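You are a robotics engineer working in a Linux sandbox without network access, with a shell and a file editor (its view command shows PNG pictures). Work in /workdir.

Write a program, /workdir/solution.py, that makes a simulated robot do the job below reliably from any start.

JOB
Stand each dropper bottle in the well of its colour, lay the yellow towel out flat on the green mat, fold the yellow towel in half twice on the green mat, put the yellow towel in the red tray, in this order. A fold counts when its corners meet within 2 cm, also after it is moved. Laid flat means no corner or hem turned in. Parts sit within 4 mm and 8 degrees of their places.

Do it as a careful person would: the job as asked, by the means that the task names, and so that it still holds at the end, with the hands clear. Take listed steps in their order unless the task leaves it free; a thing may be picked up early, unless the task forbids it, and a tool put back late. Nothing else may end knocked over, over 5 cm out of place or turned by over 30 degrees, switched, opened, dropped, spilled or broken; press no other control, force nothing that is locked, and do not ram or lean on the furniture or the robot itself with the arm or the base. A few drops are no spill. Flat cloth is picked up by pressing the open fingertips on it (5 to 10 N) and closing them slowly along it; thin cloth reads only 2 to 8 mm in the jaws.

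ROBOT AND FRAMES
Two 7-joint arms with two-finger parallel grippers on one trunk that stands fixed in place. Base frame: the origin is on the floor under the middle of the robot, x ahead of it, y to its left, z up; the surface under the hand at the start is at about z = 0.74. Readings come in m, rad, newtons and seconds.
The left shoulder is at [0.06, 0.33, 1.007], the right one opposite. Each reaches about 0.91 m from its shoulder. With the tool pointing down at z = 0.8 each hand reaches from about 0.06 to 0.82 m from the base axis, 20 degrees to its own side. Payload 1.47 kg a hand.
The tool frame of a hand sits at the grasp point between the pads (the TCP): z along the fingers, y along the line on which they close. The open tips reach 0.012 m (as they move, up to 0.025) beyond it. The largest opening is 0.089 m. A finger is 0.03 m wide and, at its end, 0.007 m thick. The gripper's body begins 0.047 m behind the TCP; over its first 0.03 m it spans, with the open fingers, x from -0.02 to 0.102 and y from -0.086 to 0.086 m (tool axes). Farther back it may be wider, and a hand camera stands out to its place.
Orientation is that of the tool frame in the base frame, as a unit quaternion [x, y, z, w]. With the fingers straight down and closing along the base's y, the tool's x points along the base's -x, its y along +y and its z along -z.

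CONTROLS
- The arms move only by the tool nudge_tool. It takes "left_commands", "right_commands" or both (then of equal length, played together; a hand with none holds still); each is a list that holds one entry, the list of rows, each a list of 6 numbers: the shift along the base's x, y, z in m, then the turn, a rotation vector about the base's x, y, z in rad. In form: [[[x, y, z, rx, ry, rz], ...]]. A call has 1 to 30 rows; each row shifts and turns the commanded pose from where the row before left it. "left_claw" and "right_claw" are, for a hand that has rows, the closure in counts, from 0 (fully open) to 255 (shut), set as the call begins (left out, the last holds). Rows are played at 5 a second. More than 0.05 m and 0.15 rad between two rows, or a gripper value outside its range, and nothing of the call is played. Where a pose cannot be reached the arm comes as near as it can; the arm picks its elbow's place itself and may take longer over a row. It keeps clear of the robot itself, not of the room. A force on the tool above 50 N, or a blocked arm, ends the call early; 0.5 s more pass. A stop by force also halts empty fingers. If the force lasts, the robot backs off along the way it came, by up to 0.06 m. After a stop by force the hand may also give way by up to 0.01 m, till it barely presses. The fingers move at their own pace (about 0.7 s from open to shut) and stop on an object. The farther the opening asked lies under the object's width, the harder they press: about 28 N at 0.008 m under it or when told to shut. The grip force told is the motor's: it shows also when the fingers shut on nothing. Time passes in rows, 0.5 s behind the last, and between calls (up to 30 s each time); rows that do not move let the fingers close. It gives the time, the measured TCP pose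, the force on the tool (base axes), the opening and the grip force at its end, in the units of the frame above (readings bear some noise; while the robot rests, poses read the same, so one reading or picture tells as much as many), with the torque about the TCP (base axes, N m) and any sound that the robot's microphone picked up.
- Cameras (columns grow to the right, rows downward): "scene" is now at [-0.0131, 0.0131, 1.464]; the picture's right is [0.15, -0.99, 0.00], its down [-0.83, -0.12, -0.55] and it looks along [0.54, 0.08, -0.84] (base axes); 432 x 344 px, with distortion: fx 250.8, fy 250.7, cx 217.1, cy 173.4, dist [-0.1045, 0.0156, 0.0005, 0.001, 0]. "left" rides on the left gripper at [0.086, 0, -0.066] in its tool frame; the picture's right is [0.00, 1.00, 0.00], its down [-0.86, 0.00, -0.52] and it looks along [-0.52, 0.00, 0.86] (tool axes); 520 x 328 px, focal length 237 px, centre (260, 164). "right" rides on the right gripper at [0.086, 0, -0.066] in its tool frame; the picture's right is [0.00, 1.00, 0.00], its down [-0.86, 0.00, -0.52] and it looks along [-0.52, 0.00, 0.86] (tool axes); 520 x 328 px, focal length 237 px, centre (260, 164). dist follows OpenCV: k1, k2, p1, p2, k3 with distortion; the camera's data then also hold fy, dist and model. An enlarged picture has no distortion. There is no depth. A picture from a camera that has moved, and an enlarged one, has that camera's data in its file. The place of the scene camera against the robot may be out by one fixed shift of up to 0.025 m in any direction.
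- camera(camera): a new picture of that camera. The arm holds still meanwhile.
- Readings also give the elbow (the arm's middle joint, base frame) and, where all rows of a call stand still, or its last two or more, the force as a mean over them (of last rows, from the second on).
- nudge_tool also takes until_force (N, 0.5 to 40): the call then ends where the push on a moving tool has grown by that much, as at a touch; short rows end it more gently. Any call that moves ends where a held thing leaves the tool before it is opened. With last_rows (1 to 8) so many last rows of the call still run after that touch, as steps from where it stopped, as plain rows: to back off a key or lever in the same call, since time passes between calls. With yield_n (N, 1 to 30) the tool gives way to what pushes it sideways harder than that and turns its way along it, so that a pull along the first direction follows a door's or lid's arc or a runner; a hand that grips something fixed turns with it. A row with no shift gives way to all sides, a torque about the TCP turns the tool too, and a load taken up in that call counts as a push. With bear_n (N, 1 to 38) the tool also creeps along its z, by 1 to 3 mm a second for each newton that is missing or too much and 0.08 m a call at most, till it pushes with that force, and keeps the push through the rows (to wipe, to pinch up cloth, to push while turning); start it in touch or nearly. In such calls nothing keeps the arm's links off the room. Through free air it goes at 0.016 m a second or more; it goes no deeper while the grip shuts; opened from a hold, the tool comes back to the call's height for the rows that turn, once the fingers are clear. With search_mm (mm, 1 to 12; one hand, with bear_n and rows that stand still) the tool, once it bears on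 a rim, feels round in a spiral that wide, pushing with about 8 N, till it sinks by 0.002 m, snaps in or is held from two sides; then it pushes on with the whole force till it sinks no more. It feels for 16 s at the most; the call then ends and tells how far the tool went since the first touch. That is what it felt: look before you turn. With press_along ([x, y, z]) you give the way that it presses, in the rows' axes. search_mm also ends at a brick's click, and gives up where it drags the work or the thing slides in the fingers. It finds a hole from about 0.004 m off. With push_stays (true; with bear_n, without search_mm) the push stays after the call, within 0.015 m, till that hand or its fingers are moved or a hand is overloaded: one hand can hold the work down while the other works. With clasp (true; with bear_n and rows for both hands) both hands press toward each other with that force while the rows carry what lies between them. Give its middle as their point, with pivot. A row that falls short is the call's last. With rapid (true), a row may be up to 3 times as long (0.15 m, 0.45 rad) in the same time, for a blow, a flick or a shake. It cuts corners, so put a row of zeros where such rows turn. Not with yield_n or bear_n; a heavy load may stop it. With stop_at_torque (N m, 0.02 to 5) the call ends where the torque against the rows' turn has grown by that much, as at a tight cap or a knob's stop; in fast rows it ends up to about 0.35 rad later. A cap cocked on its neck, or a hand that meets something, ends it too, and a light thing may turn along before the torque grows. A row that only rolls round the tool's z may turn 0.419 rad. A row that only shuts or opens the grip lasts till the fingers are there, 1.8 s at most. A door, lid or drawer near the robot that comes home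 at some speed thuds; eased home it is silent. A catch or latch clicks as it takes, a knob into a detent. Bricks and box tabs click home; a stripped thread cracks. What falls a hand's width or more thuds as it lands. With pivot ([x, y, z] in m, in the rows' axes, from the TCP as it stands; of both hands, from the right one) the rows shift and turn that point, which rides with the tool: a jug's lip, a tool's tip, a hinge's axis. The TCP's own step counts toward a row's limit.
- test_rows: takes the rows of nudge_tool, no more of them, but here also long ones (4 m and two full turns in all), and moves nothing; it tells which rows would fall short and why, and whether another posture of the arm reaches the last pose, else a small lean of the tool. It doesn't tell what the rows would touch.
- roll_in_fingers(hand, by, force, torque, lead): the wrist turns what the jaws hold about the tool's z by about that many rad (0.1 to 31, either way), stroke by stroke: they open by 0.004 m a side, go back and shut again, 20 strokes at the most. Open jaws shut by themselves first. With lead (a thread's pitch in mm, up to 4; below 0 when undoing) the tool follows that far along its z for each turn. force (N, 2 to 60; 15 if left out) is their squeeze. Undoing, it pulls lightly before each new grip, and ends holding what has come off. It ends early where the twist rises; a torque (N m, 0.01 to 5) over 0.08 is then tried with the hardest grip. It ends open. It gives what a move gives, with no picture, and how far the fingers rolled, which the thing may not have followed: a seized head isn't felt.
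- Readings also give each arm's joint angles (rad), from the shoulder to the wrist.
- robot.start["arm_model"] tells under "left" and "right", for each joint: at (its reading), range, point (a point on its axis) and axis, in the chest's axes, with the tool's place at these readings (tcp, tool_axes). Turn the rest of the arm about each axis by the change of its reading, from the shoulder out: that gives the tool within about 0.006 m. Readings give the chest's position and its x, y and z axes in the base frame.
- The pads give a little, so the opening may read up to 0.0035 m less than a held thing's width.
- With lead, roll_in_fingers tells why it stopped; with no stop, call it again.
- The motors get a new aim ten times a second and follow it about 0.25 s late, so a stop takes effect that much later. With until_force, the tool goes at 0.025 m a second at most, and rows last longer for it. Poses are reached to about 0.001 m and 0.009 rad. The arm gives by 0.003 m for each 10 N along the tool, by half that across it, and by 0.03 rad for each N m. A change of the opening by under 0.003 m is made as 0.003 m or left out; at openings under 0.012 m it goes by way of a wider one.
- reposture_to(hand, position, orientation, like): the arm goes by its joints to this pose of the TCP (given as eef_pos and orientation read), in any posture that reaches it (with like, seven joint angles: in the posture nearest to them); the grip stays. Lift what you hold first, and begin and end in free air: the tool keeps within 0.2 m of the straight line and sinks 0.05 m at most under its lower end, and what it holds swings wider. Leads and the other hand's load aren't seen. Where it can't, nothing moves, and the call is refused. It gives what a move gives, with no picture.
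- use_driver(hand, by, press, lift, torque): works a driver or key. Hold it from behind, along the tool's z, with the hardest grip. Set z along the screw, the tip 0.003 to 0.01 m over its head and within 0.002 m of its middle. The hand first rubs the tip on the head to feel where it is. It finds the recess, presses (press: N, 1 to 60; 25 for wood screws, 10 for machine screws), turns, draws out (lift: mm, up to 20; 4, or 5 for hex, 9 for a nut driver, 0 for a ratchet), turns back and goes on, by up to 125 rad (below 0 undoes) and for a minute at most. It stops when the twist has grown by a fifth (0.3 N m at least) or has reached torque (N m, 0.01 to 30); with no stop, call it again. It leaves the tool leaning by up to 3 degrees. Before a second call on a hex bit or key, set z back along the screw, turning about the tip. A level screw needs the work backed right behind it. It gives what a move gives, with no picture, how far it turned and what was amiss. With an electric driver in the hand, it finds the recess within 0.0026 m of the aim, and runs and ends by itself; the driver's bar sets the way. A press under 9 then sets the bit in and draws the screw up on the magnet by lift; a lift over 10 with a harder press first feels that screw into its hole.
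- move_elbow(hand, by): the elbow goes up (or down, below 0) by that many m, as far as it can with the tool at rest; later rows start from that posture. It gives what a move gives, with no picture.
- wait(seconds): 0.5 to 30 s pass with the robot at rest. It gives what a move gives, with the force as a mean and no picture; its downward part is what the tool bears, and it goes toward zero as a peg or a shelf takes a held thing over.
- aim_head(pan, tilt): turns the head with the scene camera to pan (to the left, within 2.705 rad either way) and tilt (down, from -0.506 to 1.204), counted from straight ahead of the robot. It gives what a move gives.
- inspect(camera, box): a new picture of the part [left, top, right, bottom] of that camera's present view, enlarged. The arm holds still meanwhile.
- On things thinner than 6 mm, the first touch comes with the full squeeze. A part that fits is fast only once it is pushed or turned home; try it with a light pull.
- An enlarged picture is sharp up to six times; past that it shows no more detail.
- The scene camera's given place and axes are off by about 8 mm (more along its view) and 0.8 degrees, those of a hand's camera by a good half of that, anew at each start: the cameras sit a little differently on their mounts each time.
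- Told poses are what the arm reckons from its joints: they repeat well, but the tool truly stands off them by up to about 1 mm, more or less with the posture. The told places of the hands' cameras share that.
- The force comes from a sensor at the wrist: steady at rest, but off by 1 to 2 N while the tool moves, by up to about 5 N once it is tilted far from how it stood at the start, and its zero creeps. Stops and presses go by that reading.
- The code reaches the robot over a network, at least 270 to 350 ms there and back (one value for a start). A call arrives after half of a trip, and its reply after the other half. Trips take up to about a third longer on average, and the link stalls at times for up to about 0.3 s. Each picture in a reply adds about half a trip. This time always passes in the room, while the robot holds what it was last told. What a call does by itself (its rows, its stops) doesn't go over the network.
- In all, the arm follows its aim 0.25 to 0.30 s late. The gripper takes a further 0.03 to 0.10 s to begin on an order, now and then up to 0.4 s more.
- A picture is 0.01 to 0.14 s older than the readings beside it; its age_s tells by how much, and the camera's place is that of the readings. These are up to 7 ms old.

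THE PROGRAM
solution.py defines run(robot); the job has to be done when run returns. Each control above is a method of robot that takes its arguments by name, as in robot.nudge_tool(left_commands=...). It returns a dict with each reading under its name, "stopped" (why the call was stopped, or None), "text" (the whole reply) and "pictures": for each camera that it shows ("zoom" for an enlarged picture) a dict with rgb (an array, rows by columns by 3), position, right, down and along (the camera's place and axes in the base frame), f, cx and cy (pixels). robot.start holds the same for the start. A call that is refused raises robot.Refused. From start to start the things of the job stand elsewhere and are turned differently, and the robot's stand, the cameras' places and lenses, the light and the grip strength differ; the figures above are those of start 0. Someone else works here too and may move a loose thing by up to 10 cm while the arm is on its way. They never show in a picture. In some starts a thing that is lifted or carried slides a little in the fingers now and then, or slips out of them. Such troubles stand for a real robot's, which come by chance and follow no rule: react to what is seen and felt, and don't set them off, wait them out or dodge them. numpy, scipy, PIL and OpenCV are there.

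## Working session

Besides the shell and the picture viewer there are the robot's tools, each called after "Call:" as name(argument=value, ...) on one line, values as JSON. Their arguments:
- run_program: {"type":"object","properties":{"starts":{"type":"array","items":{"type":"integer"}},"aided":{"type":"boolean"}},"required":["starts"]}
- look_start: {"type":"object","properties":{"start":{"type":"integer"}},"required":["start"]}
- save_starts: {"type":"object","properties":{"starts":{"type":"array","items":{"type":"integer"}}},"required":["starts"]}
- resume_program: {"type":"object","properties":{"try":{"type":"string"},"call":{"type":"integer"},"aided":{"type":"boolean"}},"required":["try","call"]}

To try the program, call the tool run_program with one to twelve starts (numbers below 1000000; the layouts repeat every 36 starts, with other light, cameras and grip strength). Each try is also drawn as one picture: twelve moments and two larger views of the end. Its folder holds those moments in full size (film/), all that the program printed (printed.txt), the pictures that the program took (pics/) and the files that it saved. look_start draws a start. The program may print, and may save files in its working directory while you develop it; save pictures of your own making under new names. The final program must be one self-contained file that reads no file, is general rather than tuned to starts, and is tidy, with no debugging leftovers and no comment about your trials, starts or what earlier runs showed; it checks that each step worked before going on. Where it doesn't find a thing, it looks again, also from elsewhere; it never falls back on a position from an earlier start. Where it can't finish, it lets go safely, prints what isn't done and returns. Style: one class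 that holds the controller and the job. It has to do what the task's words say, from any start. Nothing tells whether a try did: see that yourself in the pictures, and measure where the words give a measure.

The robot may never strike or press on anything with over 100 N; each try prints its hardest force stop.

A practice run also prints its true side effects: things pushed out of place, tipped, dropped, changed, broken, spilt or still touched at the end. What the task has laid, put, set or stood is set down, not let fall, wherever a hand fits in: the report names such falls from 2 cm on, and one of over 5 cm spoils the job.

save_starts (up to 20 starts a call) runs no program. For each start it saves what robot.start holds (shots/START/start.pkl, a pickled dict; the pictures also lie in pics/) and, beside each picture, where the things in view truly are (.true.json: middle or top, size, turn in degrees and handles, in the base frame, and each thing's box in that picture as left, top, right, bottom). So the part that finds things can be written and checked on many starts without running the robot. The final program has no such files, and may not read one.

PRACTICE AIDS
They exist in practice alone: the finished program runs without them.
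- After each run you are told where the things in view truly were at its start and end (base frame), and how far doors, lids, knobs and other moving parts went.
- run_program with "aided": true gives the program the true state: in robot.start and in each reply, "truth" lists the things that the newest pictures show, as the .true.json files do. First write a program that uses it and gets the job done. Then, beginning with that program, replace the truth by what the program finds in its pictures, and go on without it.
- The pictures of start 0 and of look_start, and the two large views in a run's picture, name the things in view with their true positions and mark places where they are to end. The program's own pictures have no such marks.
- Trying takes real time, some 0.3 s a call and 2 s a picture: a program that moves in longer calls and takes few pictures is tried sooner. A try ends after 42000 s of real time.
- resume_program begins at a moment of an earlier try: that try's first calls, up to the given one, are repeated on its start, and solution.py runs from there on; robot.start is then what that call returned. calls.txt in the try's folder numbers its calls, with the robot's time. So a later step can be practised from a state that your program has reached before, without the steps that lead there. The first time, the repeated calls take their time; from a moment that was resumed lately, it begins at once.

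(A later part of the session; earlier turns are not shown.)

```bash
cd /workdir; cat src/head.py src/core.py
```

```text
"""Racks the dropper bottles, then spreads the towel, folds it twice and puts it in the tray."""
from itertools import combinations, product

import cv2
import numpy as np
from scipy import ndimage
from scipy.optimize import least_squares, linear_sum_assignment, minimize
from scipy.spatial.transform import Rotation

STEPS = ('standing the bottles in their wells', 'laying the towel flat', 'the first fold', 'the second fold',
         'putting the towel in the tray')
HANDS = ('left', 'right')
SIDE = {'left': 1.0, 'right': -1.0}
UP = np.array([0.0, 0.0, 1.0])
DOWN = [0.0, 0.0, -1.0]
RED, GREEN, BLUE = range(3)
POSE_SCALE = np.array([1, 1, 1, 0.3, 0.3, 0.3])  # weighs turns against shifts
JAW_SPAN = 0.089
UPRIGHT_REACH = 0.715                        # from the shoulder, of a tool that points straight down at the table
CAMERA_AT = np.array([0.086, 0.0, -0.066])  # in the tool frame
SIGHT = 0.32                                # tool tilt at which its camera has a clear view straight down
# Balls that enclose a hand: x, y, z in the tool frame, and radius.
HAND_BALLS = np.array([
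    [0, 0, -0.02, 0.022], [0, 0.035, -0.06, 0.022], [0, -0.035, -0.06, 0.022],
    [0, 0.025, -0.1, 0.036], [0, -0.025, -0.1, 0.036], [0, 0, -0.15, 0.045],
    [-0.05, 0, -0.11, 0.028], [0.086, 0, -0.068, 0.022], [0.06, 0, -0.1, 0.015]])
# The middles of the wells' rings, from the middle of the stand's foot, lowest row first.
WELLS = np.array([(x, y, z) for x, z, count in ((-0.046, 0.0238, 3), (0.0, 0.0397, 4), (0.046, 0.0556, 4))
                  for y in 0.042 * (np.arange(count) - (count - 1) / 2)])
RING_RADIUS = 0.0189
WELL_DEPTH = 0.016
STAND_HALF = np.array([0.069, 0.085])
STAND_HEIGHT = 0.12                          # with its bottles
# Offsets at which a bottle feels for its well, one after the other.
PROBES = np.array([(0, 0)] + [(radius * np.cos(angle), radius * np.sin(angle)) for radius in (0.0022, 0.004)
                              for angle in np.radians([0, 180, 60, -60, 120, -120])])
# A bottle's outline (foot, both flanks, top): height, radius, and angle round its axis from the seen side.
BOTTLE_OUTLINE = np.array([
    [(0.0, 0.0125, angle) for angle in np.linspace(-1.1, 1.1, 6)],
    *([(height, 0.0125, side) for height in (0.002, 0.007, 0.012, 0.038, 0.042, 0.046)] for side in (-1.57, 1.57)),
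    [(height, radius, side * angle) for side in (-1, 1)
     for height, radius, angle in ((0.046, 0.0125, 2.0), (0.063, 0.0086, 1.7), (0.064, 0.0086, 2.3))]])
BOTTLE_FLANKS = np.array([(height, 0.0125, side) for height in np.linspace(0.012, 0.046, 8) for side in (-1.57, 1.57)])
BOTTLE_TOP = np.array([(height, radius, angle) for height, radius, count in ((0.064, 0.0086, 24), (0.077, 0.003, 10))
                       for angle in np.arange(count) * 2 * np.pi / count])
BOTTLE_PROFILE = np.r_[BOTTLE_FLANKS, BOTTLE_OUTLINE[0], [(height, radius, side) for side in (-1.57, 1.57) for height, radius
                                                          in ((0.055, 0.0086), (0.062, 0.0086), (0.07, 0.0034), (0.075, 0.003))]]
BOTTLE_HEIGHT = 0.077
BOTTLE_RADIUS = 0.0125
CAP_FOOT = 0.054                             # height on a bottle at which the finger tips grip its cap
CAP_OPENING = 0.032
TOWEL_SIDE = 0.3
CORNER_ANGLES = np.radians([135, 45, -45, -135])  # near left, far left, far right, near right
PINCH = 0.05                                 # opening for a pinch of cloth
PINCH_INSET = 0.039                          # of a pinch's middle from the hem
CREASE_PINCH = 0.043
TWO_LAYERS = 0.0034                          # the jaws read more than this on a ridge of doubled cloth
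TRAY_SIDE = 0.216
TRAY_HEIGHT = 0.028


class Job:
    """The controller of the two arms, and the job done with it."""

    def __init__(self, robot):
        self.robot = robot
        self.state = robot.start
        self.model = {hand: self.read_model(hand) for hand in HANDS}
        self.mount = {hand: np.eye(4) for hand in HANDS}
        self.lens = {hand: self.read_lens(hand) for hand in HANDS}
        self.table_z = 0.74
        self.mat_z = 0.742
        self.wall_y = self.model['left']['point'][0, 1] + 0.16  # taken as near until it is seen
        self.front_x = 0.0
        self.boxes = {}                                          # to keep clear of: centre, yaw, half sides, height
        self.clutter = 0.12                                      # height of what else may stand on the table
        self.wood = None
        self.mat = self.mat_size = self.mat_yaw = None
        self.stand = self.stand_yaw = self.well_colours = None
        self.feet = {}                                           # of the standing bottles, by their wells
        self.fallen = {}                                         # foot and axis of the lying ones
        self.refuted = []                                        # places that proved empty
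        self.bias = np.zeros(2)                                  # where wells are felt to be, from where they are seen
        self.racked = []
        self.held = None                                         # the held bottle's foot, in the tool frame
        self.tray = self.tray_yaw = None
        self.used = []                                           # places at which the towel has just been held
        self.trailing = 0                                        # the way along x in which it has just been laid
        self.touches = 0                                         # how often it has been touched up since
        self.swatches = []                                       # its pattern at each corner
        self.done = 0                                            # steps of the job
        self.spine = None                                        # the side on which its last crease lies

    # ------------------------------------------------------------------ poses

    @staticmethod
    def frame(place, yaw=0.0, tilt=0.0):
        """Tool pointing down, its camera side towards yaw, its fingers tilted that way."""
        pose = np.eye(4)
        pose[:3, :3] = Rotation.from_euler('ZYX', [yaw, -tilt, np.pi]).as_matrix()
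        pose[:3, 3] = place
        return pose

    @staticmethod
    def moved(pose, shift=(0, 0, 0), turn=(0, 0, 0), to=None):
        """The pose shifted (or put at a place) and turned about the base's axes."""
        new = pose.copy()
        new[:3, :3] = Rotation.from_rotvec(turn).as_matrix() @ pose[:3, :3]
        new[:3, 3] = (pose[:3, 3] if to is None else np.asarray(to)) + shift
        return new

    @staticmethod
    def step(a, b):
        """Shift and rotation vector from pose(s) a to pose(s) b."""
        turn = Rotation.from_matrix(b[..., :3, :3] @ np.swapaxes(a[..., :3, :3], -1, -2))
        return np.concatenate([b[..., :3, 3] - a[..., :3, 3], turn.as_rotvec()], -1)

    @staticmethod
    def unit(vector):
        return vector / (np.linalg.norm(vector, axis=-1, keepdims=True) + 1e-12)

    @staticmethod
    def heading(vector):
        return np.arctan2(vector[1], vector[0])

    @staticmethod
    def towards(angle):
        return np.array([np.cos(angle), np.sin(angle)])

    @staticmethod
    def wrapped(angle):
        return (angle + np.pi) % (2 * np.pi) - np.pi

    def beyond(self, points, centre, yaw, half):
        """How far points lie outside a level rectangle, along each of its two axes."""
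        axes = np.array([self.towards(yaw), self.towards(yaw + np.pi / 2)])
        return np.abs((points[..., :2] - centre[:2]) @ axes.T) - half

    @staticmethod
    def tip_reach(opening):
        """How far the finger tips stand beyond the TCP."""
        return 0.025 - 0.013 * (opening / JAW_SPAN) ** 3

    def pose(self, hand):
        pose = np.eye(4)
        pose[:3, :3] = Rotation.from_quat(self.state[hand + '_orientation']).as_matrix()
        pose[:3, 3] = self.state[hand + '_eef_pos']
        return pose

    def joints(self, hand):
        return np.array(self.state[hand + '_joint angles'])

    def width(self, hand):
        return self.state[hand + '_width']

    def force(self, hand):
        return np.array(self.state[hand + '_ft_force'])

    # ------------------------------------------------------------- kinematics

    def read_model(self, hand):
        start = self.robot.start
        model = {key: np.array(value, float) for key, value in start['arm_model'][hand].items()}
        model['point'] += start['chest position']
        model['tcp'] += start['chest position']
        model['axis'] = self.unit(model['axis'])
        model['tool_axes'] = Rotation.from_matrix(model['tool_axes'].T).as_matrix()
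        return model

    def forward(self, hand, q):
        """Joint points, joint axes and tool poses for a stack of postures."""
        model = self.model[hand]
        turn, shift = np.tile(np.eye(3), (len(q), 1, 1)), np.zeros((len(q), 3))
        points, axes = np.zeros((2, len(q), 7, 3))
        for j in range(7):
            points[:, j] = turn @ model['point'][j] + shift
            axes[:, j] = turn @ model['axis'][j]
            spin = Rotation.from_rotvec(axes[:, j] * (q[:, [j]] - model['at'][j])).as_matrix()
            turn = spin @ turn
            shift = np.einsum('nij,nj->ni', spin, shift - points[:, j]) + points[:, j]
        tool = np.tile(np.eye(4), (len(q), 1, 1))
        tool[:, :3, :3] = turn @ model['tool_axes']
        tool[:, :3, 3] = turn @ model['tcp'] + shift
        return points, axes, tool

    @staticmethod
    def slopes(points, axes, tool):
        """How the tool's pose changes with each joint."""
        return np.concatenate([np.cross(axes, tool[:, None, :3, 3] - points), axes], 2) * POSE_SCALE

    def agility(self, hand, q):
        """How far postures are from those in which the tool cannot move every way."""
        slope = self.slopes(*self.forward(hand, q.reshape(-1, 7)))
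        return np.sqrt(np.abs(np.linalg.eigvalsh(slope.transpose(0, 2, 1) @ slope)[:, 0])).reshape(q.shape[:-1])

    def inverse(self, hand, q, poses, swivel=None, rounds=3):
        """Postures near q for the poses, and the misses. Swivel swings the elbow inwards."""
        low, high = self.model[hand]['range'].T
        for _ in range(rounds):
            points, axes, tool = self.forward(hand, q)
            error = self.step(tool, poses) * POSE_SCALE
            miss = np.linalg.norm(error, axis=1)
            slope = self.slopes(points, axes, tool)
            if swivel is not None:
                line = self.unit(points[:, 4] - points[:, 0])
                inward = self.unit(np.cross(line, UP)) * SIDE[hand]
                upward = np.cross(inward, line) * SIDE[hand]
                a, b = (((points[:, 3] - points[:, 0]) * v).sum(1, keepdims=True) for v in (inward, upward))
                across = (inward * b - upward * a) / (a * a + b * b)
                swing = (np.cross(axes, points[:, [3]] - points) * across[:, None]).sum(2, keepdims=True)
                swing[:, 3:] = 0
                slope = np.concatenate([slope, 0.1 * swing], 2)
                error = np.c_[error, 0.1 * (swivel - np.arctan2(a, b)[:, 0])]
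            normal = slope.transpose(0, 2, 1) @ slope + 1e-4 * np.eye(error.shape[1])
            change = (slope @ np.linalg.solve(normal, error[..., None]))[..., 0]
            change *= np.minimum(1, 0.4 / (np.abs(change).max(1, keepdims=True) + 1e-9))
            q = np.clip(q + change, low, high)
        return q, miss

    def follow(self, hand, q, paths, parts=6):
        """The postures an arm runs through along straight paths, and its worst miss."""
        trail, worst = [q], np.zeros(len(q))
        for k in range(paths.shape[1] - 1):
            step = self.step(paths[:, k], paths[:, k + 1])
            for share in np.arange(1, parts + 1) / parts:
                poses = paths[:, k].copy()
                poses[:, :3, 3] += share * step[:, :3]
                poses[:, :3, :3] = Rotation.from_rotvec(share * step[:, 3:]).as_matrix() @ poses[:, :3, :3]
                q, miss = self.inverse(hand, q, poses, rounds=4)
                worst = np.maximum(worst, miss)
                trail.append(q)
        return np.stack(trail, 1), worst

    def balls(self, hand, q):
        """Balls (x, y, z, radius) around an arm: base to forearm, wrist, then hand."""
        points, axes, tool = self.forward(hand, q.reshape(-1, 7))
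        shoulder, elbow, wrist, flange = (points[:, j] for j in (0, 3, 4, 6))
        hub, bulge, back, cheek = (SIDE[hand] * axes[:, j] for j in (1, 3, 4, 5))
        arm = [(shoulder - 0.2 * UP, 0.065), (shoulder - 0.1 * UP, 0.065), (shoulder, 0.065),
               (shoulder + 0.055 * hub, 0.06), ((shoulder + elbow) / 2, 0.06), (elbow, 0.06),
               (elbow + 0.08 * bulge, 0.062), (wrist + 0.27 * back + 0.055 * bulge, 0.062),
               (wrist + 0.17 * back, 0.055), (wrist + 0.08 * back + 0.04 * cheek, 0.045),
               (wrist + 0.055 * cheek, 0.05), (wrist, 0.05), (flange - 0.11 * tool[:, :3, 2], 0.045),
               (flange - 0.04 * tool[:, :3, 2], 0.045)]
        arm += [(tool[:, :3, :3] @ ball[:3] + tool[:, :3, 3], ball[3]) for ball in HAND_BALLS]
        balls = np.stack([np.c_[centre, np.full(len(centre), radius)] for centre, radius in arm], 1)
        return balls.reshape(q.shape[:-1] + balls.shape[1:])

    @staticmethod
    def gap(a, b):
        """The least distance between two sets of balls."""
        a, b = a[..., :, None, :], b[..., None, :, :]
        return (np.linalg.norm(a[..., :3] - b[..., :3], axis=-1) - a[..., 3] - b[..., 3]).min((-1, -2))

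    def arm_room(self, left, right):
        """The least room between the two arms; elbows and forearms need more than hands."""
        return min(self.gap(left, right).min(), self.gap(left[..., 4:10, :], right[..., 4:10, :]).min() / 2 - 0.003)

    @staticmethod
    def squeeze(room, least, easy):
        """A cost that is zero with easy room, one with the least, and prohibitive below."""
        return np.clip((easy - room) / (easy - least), 0, None) ** 2 + 100 * (room < least)

    def strain(self, hand, q, balls):
        """The cost of postures for being near joint limits, the room or the robot itself."""
        low, high = self.model[hand]['range'].T
        centres, radii = balls[..., :3], balls[..., 3]
        cost = self.squeeze(np.minimum(q - low, high - q).min(-1), 0.15, 0.75)
        cost += self.squeeze(q[..., 3], 0.6, 0.9)
        cost += self.squeeze(self.gap(balls[..., :5, :], balls[..., 9:, :]), 0.005, 0.04)
        mast = np.linalg.norm(centres[..., :2] - [-0.04, 0], axis=-1) - radii - 0.05
        cost += self.squeeze(mast.min(-1), 0.0, 0.03)
        cost += self.squeeze((centres[..., 4:, 2] - radii[..., 4:]).min(-1) - self.table_z, 0.003, 0.01)
        cost += self.squeeze(self.wall_y - (centres[..., 1] + radii).max(-1), 0.004, 0.035)
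        cost += self.squeeze(self.elbow_room(balls), 0.012, 0.08)
        for *rectangle, height in self.boxes.values():
            outside = np.concatenate([self.beyond(centres, *rectangle), centres[..., 2:] - self.table_z - height], -1)
            cost += self.squeeze((np.linalg.norm(np.maximum(outside, 0), axis=-1) - radii).min(-1), 0.002, 0.015)
        return cost

    def elbow_room(self, balls):
        """How far an elbow stays from the wall; it swings unforeseeably once over the shoulder."""
        limit = min(self.wall_y, self.model['left']['point'][0, 1] + 0.17)
        return limit - (balls[..., 5:9, 1] + balls[..., 5:9, 3]).max(-1)

    def in_reach(self, hand, pose):
        """The pose, its tool tipped away from the shoulder as far as the reach demands."""
        shoulder = self.model[hand]['point'][0]
        axis = self.unit(np.cross(pose[:3, 3] - shoulder, UP))
        for angle in np.arange(0, 1.4, 0.05):
            tipped = self.moved(pose, turn=axis * angle)
            along = tipped[:3, 2]
            span = tipped[:3, 3] - 0.247 * along - shoulder
            if np.hypot(span @ along, np.linalg.norm(np.cross(span, along)) - 0.076) < 0.615:
                break
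        return tipped

    # --------------------------------------------------------------- planning

    def rate(self, hand, paths, costs):
        """Rates each path from several postures; the first of each is the one rows lead to."""
        paths, now = np.array(paths), self.joints(hand)
        count = len(paths)
        lead = np.stack([np.tile(self.pose(hand), (count, 1, 1)), paths[:, 0]], 1)
        by_rows, miss = self.follow(hand, np.tile(now, (count, 1)), lead, parts=10)
        entries, misses = [by_rows], [miss]
        swivels = (-0.3, 0.0, 0.35, 0.7, 1.05) if hand == 'left' else (-0.4, 0.0, 0.5)
        for swivel, bend in product(swivels, (-1, 1)):
            seed = np.array([1.4 * bend * np.sign(swivel), 0.6 * bend, -1.4 * bend * np.sign(swivel), 1.9, 0, 1.3, 0])
            q, miss = self.inverse(hand, np.tile(seed, (count, 1)), paths[:, 0], swivel, rounds=18)
            entries.append(now + np.linspace(0, 1, 11)[:, None] * (q - now)[:, None])
            misses.append(miss)
        entry, miss = np.concatenate(entries), np.concatenate(misses)
        index = np.tile(np.arange(count), len(entries))
        by_joints = np.arange(len(index)) >= count
        keep = miss < 0.002
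        entry, index, by_joints = entry[keep], index[keep], by_joints[keep]
        if not len(index):
            return []
        trail, miss = self.follow(hand, entry[:, -1], paths[index])
        balls, entry_balls = self.balls(hand, trail), self.balls(hand, entry)
        on_entry = self.strain(hand, entry, entry_balls)
        heights = entry_balls[:, :, -len(HAND_BALLS), 2] - self.table_z - 0.045
        ends = heights[:, [0, -1]].min(1)
        sags = heights.min(1) < np.clip(self.clutter + 0.015, ends - 0.045, ends - 0.01)
        stiff = np.minimum(self.agility(hand, trail).min(1), self.agility(hand, entry[:, 1:]).min(1) + by_joints)
        cost = (np.asarray(costs)[index] + self.strain(hand, trail, balls).max(1) + 100 * (miss > 0.002)
                + 0.3 * np.maximum(on_entry.max(1) - on_entry[:, 0], 0) + 30 * sags + 2 * self.squeeze(stiff, 0.018, 0.045)
                + 0.15 * by_joints + 0.02 * np.abs(entry[:, -1] - now).sum(1))
        return [dict(index=index[k], path=paths[index[k]], posture=entry[k, -1], by_joints=by_joints[k],
                     cost=cost[k], balls=balls[k], entry=entry_balls[k]) for k in np.argsort(cost)[:60]]

    def plan(self, choices):
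        """Picks for each hand one of its (paths, costs), clear of the other arm; None if none is."""
        rated = {hand: [option for option in self.rate(hand, *choices[hand]) if option['cost'] < 25]
                 for hand in choices}
        now = {hand: self.balls(hand, self.joints(hand)[None]) for hand in HANDS}
        tightest = min(0.004, self.arm_room(*now.values()) - 0.003)
        best, least = None, 25.0
        for options in product(*rated.values()):
            plan = dict(zip(rated, options))
            cost = sum(option['cost'] for option in options)
            if cost >= least:
                continue
            left, right = (plan.get(hand) or dict(entry=now[hand], balls=now[hand]) for hand in HANDS)
            cost += self.squeeze(self.arm_room(left['balls'], right['balls']), 0.004, 0.04)
            if cost >= least:
                continue
            left_first = min(self.arm_room(left['entry'], right['entry'][:1]), self.arm_room(left['entry'][-1:], right['entry']))
            right_first = min(self.arm_room(left['entry'][:1], right['entry']), self.arm_room(left['entry'], right['entry'][-1:]))
            cost += 0.3 * self.squeeze(max(left_first, right_first), tightest, 0.04)
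            if cost < least:
                order = HANDS if left_first > right_first else HANDS[::-1]
                best, least = {hand: plan[hand] for hand in order if hand in plan}, cost
        return best

    def enter(self, plan, opening=None):
        """Brings the hands to the first poses of a plan, in the planned postures."""
        for hand, option in plan.items():
            first = option['path'][0]
            if option['by_joints']:
                self.reposture(hand, first, option['posture'])
            if not self.move({hand: [first]}, opening=opening):
                return False
        return True

    def travel(self, hand, poses, costs=None, opening=None):
        """Takes a free hand to the easiest of the poses."""
        plan = self.plan({hand: ([[pose] for pose in poses], costs or [0.0] * len(poses))})
        return plan is not None and self.enter(plan, opening)

    # ----------------------------------------------------------------- motion

    def call(self, control, **arguments):
        reply = getattr(self.robot, control)(**arguments)
        if 'left_eef_pos' in reply:
            self.state = reply
        return reply

    def reposture(self, hand, pose, posture):
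        try:
            self.call('reposture_to', hand=hand, position=pose[:3, 3].tolist(), like=posture.tolist(),
                      orientation=Rotation.from_matrix(pose[:3, :3]).as_quat().tolist())
        except self.robot.Refused:
            return False
        return not self.state['stopped']

    def play(self, rows, opening=None, **options):
        """Plays rows for one or both hands; False if a call was cut short."""
        for first in range(0, len(next(iter(rows.values()))), 30):
            arguments = dict(options)
            for hand in rows:
                arguments[hand + '_commands'] = [np.asarray(rows[hand][first:first + 30], float).tolist()]
                if opening is not None:
                    arguments[hand + '_claw'] = int(np.clip(round(255 * (1 - opening / JAW_SPAN)), 0, 255))
            reply = self.call('nudge_tool', **arguments)
            if reply['stopped'] or 'out of reach' in reply['text']:
                return False
        return True

    def shun_wall(self, path):
        """Swings the left elbow inwards first where a path would take it close to the wall."""
        pose, posture, steps = self.pose('left'), self.joints('left')[None], []
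        while len(steps) < 14:
            trail, _ = self.follow('left', posture, np.array([[pose, *path]]))
            if self.elbow_room(self.balls('left', trail)).min() > (0.025 if steps else 0.005):
                for posture in steps if pose[2, 3] < self.table_z + 0.22 else steps[-1:]:
                    self.reposture('left', pose, posture)
                return
            posture = self.inverse('left', self.inverse('left', posture, pose[None], 1.2, rounds=1)[0], pose[None])[0]
            steps.append(posture[0])

    def move(self, paths, speed=0.24, settle=0, **options):
        """Moves the hands together in straight lines through their poses."""
        if ('left' in paths and not self.holds_bottle()
                and max(self.pose('left')[2, 3], paths['left'][-1][2, 3]) > self.table_z + 0.1):
            self.shun_wall(paths['left'])
        steps = {hand: self.step(np.array([self.pose(hand), *path[:-1]]), np.array(path))
                 for hand, path in paths.items()}
        stack = np.array(list(steps.values()))
        counts = np.maximum(np.linalg.norm(stack[..., :3], axis=-1) / (0.2 * speed),
                            np.linalg.norm(stack[..., 3:], axis=-1) / 0.14).max(0)
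        counts = np.maximum(np.ceil(counts), 1).astype(int)
        rows = {hand: np.r_[np.repeat(step / counts[:, None], counts, 0), np.zeros((settle, 6))]
                for hand, step in steps.items()}
        return self.play(rows, **options)

    def leave(self, paths, speed=0.1):
        """Moves hands away from what they have let go of, also where its leaving ends a call."""
        for k in range(len(next(iter(paths.values())))):
            leg = {hand: path[k:k + 1] for hand, path in paths.items()}
            if not self.move(leg, speed) and 'left the tool' in self.state['text']:
                self.move(leg, speed)

    def shift(self, hands, by, **options):
        return self.move({hand: [self.moved(self.pose(hand), by)] for hand in hands}, **options)

    def stay(self, hands, rows=1, **options):
        return self.play({hand: np.zeros((rows, 6)) for hand in hands}, **options)

    def park(self, hand):
        """Lifts a free hand and takes it to its own side, out of the other's way."""
        self.rise([hand])
        place = np.array([0.33, 0.3 if hand == 'left' else -0.4, 1.08])
        if np.linalg.norm(self.pose(hand)[:3, 3] - place) > 0.02:
            self.travel(hand, [self.frame(place, yaw) for yaw in (0.0, -0.6, 0.6)], [0.0, 0.1, 0.1])

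    def rise(self, hands, height=0.2):
        low = [hand for hand in hands if self.pose(hand)[2, 3] < self.table_z + height - 0.01]
        if low:
            tops = {hand: self.moved(self.pose(hand), to=[*self.pose(hand)[:2, 3], self.table_z + height])
                    for hand in low}
            self.move({hand: [self.in_reach(hand, top)] for hand, top in tops.items()})

    def unfold_arms(self):
        """Swings the left elbow away from the wall, then turns both hands' cameras outwards."""
        self.shun_wall([self.moved(self.pose('left'), [0, 0.02, 0])])
        self.park('right')
        self.park('left')
```

```bash
cd /workdir; cat src/vision.py src/survey.py
```

```text
    # ----------------------------------------------------------------- vision

    def shoot(self, camera, box=None):
        """A new picture, with its camera's told frame (right, down, along, place)."""
        if box is None:
            picture = self.call('camera', camera=camera)['pictures'][camera]
        else:
            picture = self.call('inspect', camera=camera, box=[int(v) for v in box])['pictures']['zoom']
        told = np.eye(4)
        told[:3, :3] = Rotation.from_matrix(
            np.column_stack([picture[key] for key in ('right', 'down', 'along')])).as_matrix()
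        told[:3, 3] = picture['position']
        return dict(picture, told=told, camera=camera, tones=self.tones(picture['rgb']))

    def eye(self, picture):
        """Where the picture's camera truly stood."""
        return picture['told'] @ self.mount.get(picture['camera'], np.eye(4))

    def project(self, picture, points):
        eye = self.eye(picture)
        local = (np.asarray(points) - eye[:3, 3]) @ eye[:3, :3]
        flat = local[..., :2] / np.maximum(local[..., 2:], 1e-3)
        if 'dist' in picture:
            radius = np.minimum((flat ** 2).sum(-1, keepdims=True), 3.0)
            flat = flat * (1 + picture['dist'][0] * radius + picture['dist'][1] * radius ** 2)
        return flat * picture['f'] + [picture['cx'] - 0.5, picture['cy'] - 0.5]

    def cast(self, picture, pixels, height):
        """Where the rays through pixels of an undistorted picture meet a level plane."""
        eye = self.eye(picture)
        flat = (np.asarray(pixels, float) - [picture['cx'] - 0.5, picture['cy'] - 0.5]) / picture['f']
        rays = np.concatenate([flat, np.ones(flat.shape[:-1] + (1,))], -1) @ eye[:3, :3].T
        return eye[:3, 3] + rays * (height - eye[2, 3]) / rays[..., 2:]

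    def sample(self, picture, points, layer='rgb'):
        """The picture's colours or tones at points in space; NaN where it does not show them."""
        image = np.asarray(picture[layer], np.float32)
        pixels = self.project(picture, points).astype(np.float32)
        grid = pixels.reshape(-1, pixels.shape[-2], 2)
        values = cv2.remap(image, grid[..., 0], grid[..., 1], cv2.INTER_LINEAR,
                           borderMode=cv2.BORDER_CONSTANT, borderValue=(np.nan,) * 4)
        return values.reshape(pixels.shape[:-1] + image.shape[2:])

    @staticmethod
    def tones(colours):
        """Colours in a form to which light and shade matter little."""
        logs = np.log(np.maximum(np.float32(colours), 0) + 8)
        return logs - 0.65 * logs.mean(-1, keepdims=True)

    def in_sight(self, picture, points):
        """Which points a hand camera's plain picture shows clear of its rim and the open fingers."""
        u, v = np.moveaxis(self.project(picture, points) - [picture['cx'], picture['cy']], -1, 0)
        return ((np.abs(u) < picture['cx'] - 4) & (np.abs(v) < picture['cy'] - 4)
                & ((v < 0.18 * picture['f']) | (np.abs(u) < 0.3 * picture['f'])))

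    @staticmethod
    def grid(centre, half, cell, height):
        """Points of a level raster: rows run along x, columns along y."""
        half = np.broadcast_to(half, 2)
        x, y = (centre[k] + np.arange(-half[k], half[k], cell) for k in (0, 1))
        return np.stack([*np.meshgrid(x, y, indexing='ij'), np.full((len(x), len(y)), height)], -1)

    def vantage(self, target, distance, yaw, tilt):
        """The tool pose whose camera has the target in the clear part of its view."""
        pose = self.frame(target, yaw, tilt)
        sight = np.array([-np.sin(SIGHT), 0, np.cos(SIGHT)])
        return self.moved(pose, -pose[:3, :3] @ (CAMERA_AT + distance * sight))

    def look_at(self, hand, target, distance, yaws=(0.0,), tilts=(SIGHT,)):
        """Aims a hand's camera, preferring the yaws and tilts named first."""
        choices = list(product(enumerate(yaws), enumerate(tilts)))
        poses = [self.vantage(target, distance, yaw, tilt) for (_, yaw), (_, tilt) in choices]
        return self.travel(hand, poses, [0.4 * (i + j) for (i, _), (j, _) in choices], opening=JAW_SPAN)

    def enlarge(self, hand, points):
        """An enlarged picture of the part of a hand camera's view that holds the points."""
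        lens = self.lens[hand]
        told = self.pose(hand) @ lens['told']
        pixels = self.project(dict(lens, told=told), points).reshape(-1, 2)
        size = np.array(lens['rgb'].shape[1::-1])
        half = size * np.clip((np.ptp(pixels, axis=0) / size).max() / 2, 1 / 12, 1 / 2)
        middle = np.clip((pixels.min(0) + pixels.max(0)) / 2, half, size - half)
        return self.shoot(hand, [*(middle - half), *(middle + half)])

    def read_lens(self, hand):
        """A hand camera's data, with its told frame in the tool's."""
        picture = self.shoot(hand)
        return dict(picture, told=np.linalg.inv(self.pose(hand)) @ picture['told'])

    # ----------------------------------------------------------------- survey

    @staticmethod
    def ratio(colours, a, b):
        """How much one colour channel outweighs another, from -1 to 1."""
        return (colours[..., a] - colours[..., b]) / (colours[..., a] + colours[..., b] + 6)

    @staticmethod
    def largest(mask):
        """The largest patch of a mask, its holes filled."""
        labels, count = ndimage.label(mask)
        if not count:
            return mask
        return ndimage.binary_fill_holes(labels == 1 + np.argmax(np.bincount(labels.ravel())[1:]))

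    @staticmethod
    def rectangle(points):
        """Centre, sides and yaw (within 45 degrees) of the least rectangle around points."""
        centre, sides, angle = cv2.minAreaRect(np.float32(points[:, :2] * 1000))
        quarters = round(angle / 90)
        sides = sides[::-1] if quarters % 2 else sides
        return np.array(centre) / 1000, np.array(sides) / 1000, np.radians(angle - 90 * quarters)

    def spot_mat(self, picture):
        """Finds the mat roughly."""
        points = self.grid([0.6, 0.1], [0.55, 0.7], 0.004, self.mat_z)
        colours = self.sample(picture, points)
        green = (self.ratio(colours, GREEN, RED) > 0.12) & (self.ratio(colours, GREEN, BLUE) > -0.02)
        green = self.largest(ndimage.binary_opening(ndimage.binary_closing(green), iterations=3))
        if green.sum() * 0.004 ** 2 < 0.04:
            return False
        self.mat, self.mat_size, self.mat_yaw = self.rectangle(points[green])
        return True

    def mat_edges(self, picture, reach):
        """Pixels on the mat's four edges, and for each the number of its edge."""
        found, sides = [], []
        across = np.arange(-reach - 0.006, reach + 0.006, 0.0005)
        for side in range(4):
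            out = self.towards(self.mat_yaw + side * np.pi / 2)
            along = np.linspace(-0.47, 0.47, 30)[:, None] * self.mat_size[1 - side % 2] * [-out[1], out[0]]
            places = (self.mat + along)[:, None] + (self.mat_size[side % 2] / 2 + across)[:, None] * out
            points = np.concatenate([places, np.full(places.shape[:2] + (1,), self.mat_z)], -1)
            for line, colours in zip(points, self.sample(picture, points)):
                green = np.nan_to_num(self.ratio(colours, GREEN, RED))
                k = 12 + np.argmax(np.convolve(green, np.repeat([-1, 1], 12), 'valid')[:-1])
                inner, outer = colours[k - 12:k - 6].mean(0), colours[k + 6:k + 12].mean(0)
                if (self.ratio(inner, GREEN, RED) > 0.1 and outer[RED] > 1.5 * inner[RED]
                        and -0.25 < self.ratio(outer, GREEN, RED) < -0.02):
                    share = (outer[RED] - colours[k - 6:k + 6, RED]) / (outer[RED] - inner[RED])
                    offset = np.clip(share, 0, 1).sum() - 6.5
                    found.append(self.project(picture, line[k] + offset * (line[1] - line[0])))
                    sides.append(side)
        return np.reshape(found, (-1, 2)), np.array(sides, int)

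    def calibrate(self, pictures):
        """Fits the mat and how the hand cameras truly sit to the mat's edges in all pictures."""
        def adopt(values):
            self.mat, self.mat_size, self.mat_yaw, self.mat_z = values[:2], values[2:4], values[4], values[5]
            for hand, error in zip(HANDS, values[6:].reshape(2, 6)):
                self.mount[hand] = self.moved(np.eye(4), error[:3], error[3:])

        def misfit(values):
            adopt(values)
            errors = [values[6:] / np.tile(np.repeat([0.005, 0.008], 3), 2), (values[:6] - guess) / 0.05]
            for picture, (pixels, sides) in zip(pictures, edges):
                points = self.cast(picture, pixels, self.mat_z)
                out = self.towards(self.mat_yaw + sides * np.pi / 2).T
                errors.append((((points[:, :2] - self.mat) * out).sum(1) - self.mat_size[sides % 2] / 2) / 0.002)
            return np.concatenate(errors)

        guess = np.r_[self.mat, self.mat_size, self.mat_yaw, self.mat_z]
        values = np.r_[guess, np.zeros(12)]
        for reach in (0.06, 0.02, 0.004):
            edges = [self.mat_edges(picture, reach) for picture in pictures]
            fit = least_squares(misfit, values, loss='soft_l1', f_scale=0.5, x_scale=0.01)
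            values = fit.x
            adopt(values)
        self.table_z = self.mat_z - 0.002
        return np.median(np.abs(fit.fun[18:])) * 0.002 if len(fit.fun) > 60 else np.inf

    def table_edge(self, pictures, way):
        """How far from the mat's middle the table ends in a direction; None if no end shows."""
        runs = np.arange(self.mat_size.max() / 2 + 0.004, 0.62, 0.002)
        places = self.mat + runs[:, None, None] * way + np.linspace(-0.15, 0.15, 31)[:, None] * [-way[1], way[0]]
        points = np.concatenate([places, np.full(places.shape[:2] + (1,), self.table_z)], -1)
        wood = np.hstack([np.where(self.in_sight(picture, points), self.ratio(self.sample(picture, points), RED, BLUE), np.nan)
                          for picture in pictures])
        wood = np.ma.median(np.ma.masked_invalid(wood), 1).filled(np.nan)
        drop = np.nan_to_num(np.convolve(wood, np.repeat([-1, 1], 6) / 6, 'valid'))
        return runs[drop.argmax() + 6] if drop.max() > 0.08 else None

    def survey(self):
        """Finds the mat, the wall and the table's front, and calibrates both hand cameras on the way."""
        self.unfold_arms()
        for pan, tilt in ((None, None), (0.1, 0.95), (-0.4, 0.9), (0.5, 0.9)):
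            if pan is not None:
                self.call('aim_head', pan=pan, tilt=tilt)
            if self.spot_mat(self.shoot('scene')):
                break
        else:
            return False
        pictures = []
        for hand in ('right', 'left'):
            for (x, y), distance, yaws, tilts in (
                    ((0, 0.12), 0.42, (0,), (SIGHT, 0.55, 0.8)),
                    ((0.08, -0.1), 0.33, (-1.4, -1.0, -0.6), (SIGHT, 0.6)),
                    ((0.08, 0.0), 0.3, (0,), (0.9, 0.7, 0.5)),
                    ((-0.08, 0.0), 0.3, (1.4, 1.0, 0.6), (SIGHT, 0.6)),
                    ((0.1, 0.18), 0.28, (0, -0.3), (SIGHT, 0.55, 0.8))):
                target = [*(self.mat + [x, y * SIDE[hand]]), self.mat_z]
                if self.look_at(hand, target, distance, np.multiply(yaws, SIDE[hand]), tilts):
                    pictures.append(self.shoot(hand))
            if hand == 'right':
                self.park(hand)
        if self.calibrate(pictures) > 0.0015:
            return False
        left, front = (self.table_edge(pictures, np.array(way)) for way in ((0, 1), (-1, 0)))
        if left:
            self.wall_y = self.mat[1] + left + 0.017
        self.front_x = self.mat[0] - (front or self.mat_size[0] / 2)
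        return True
```

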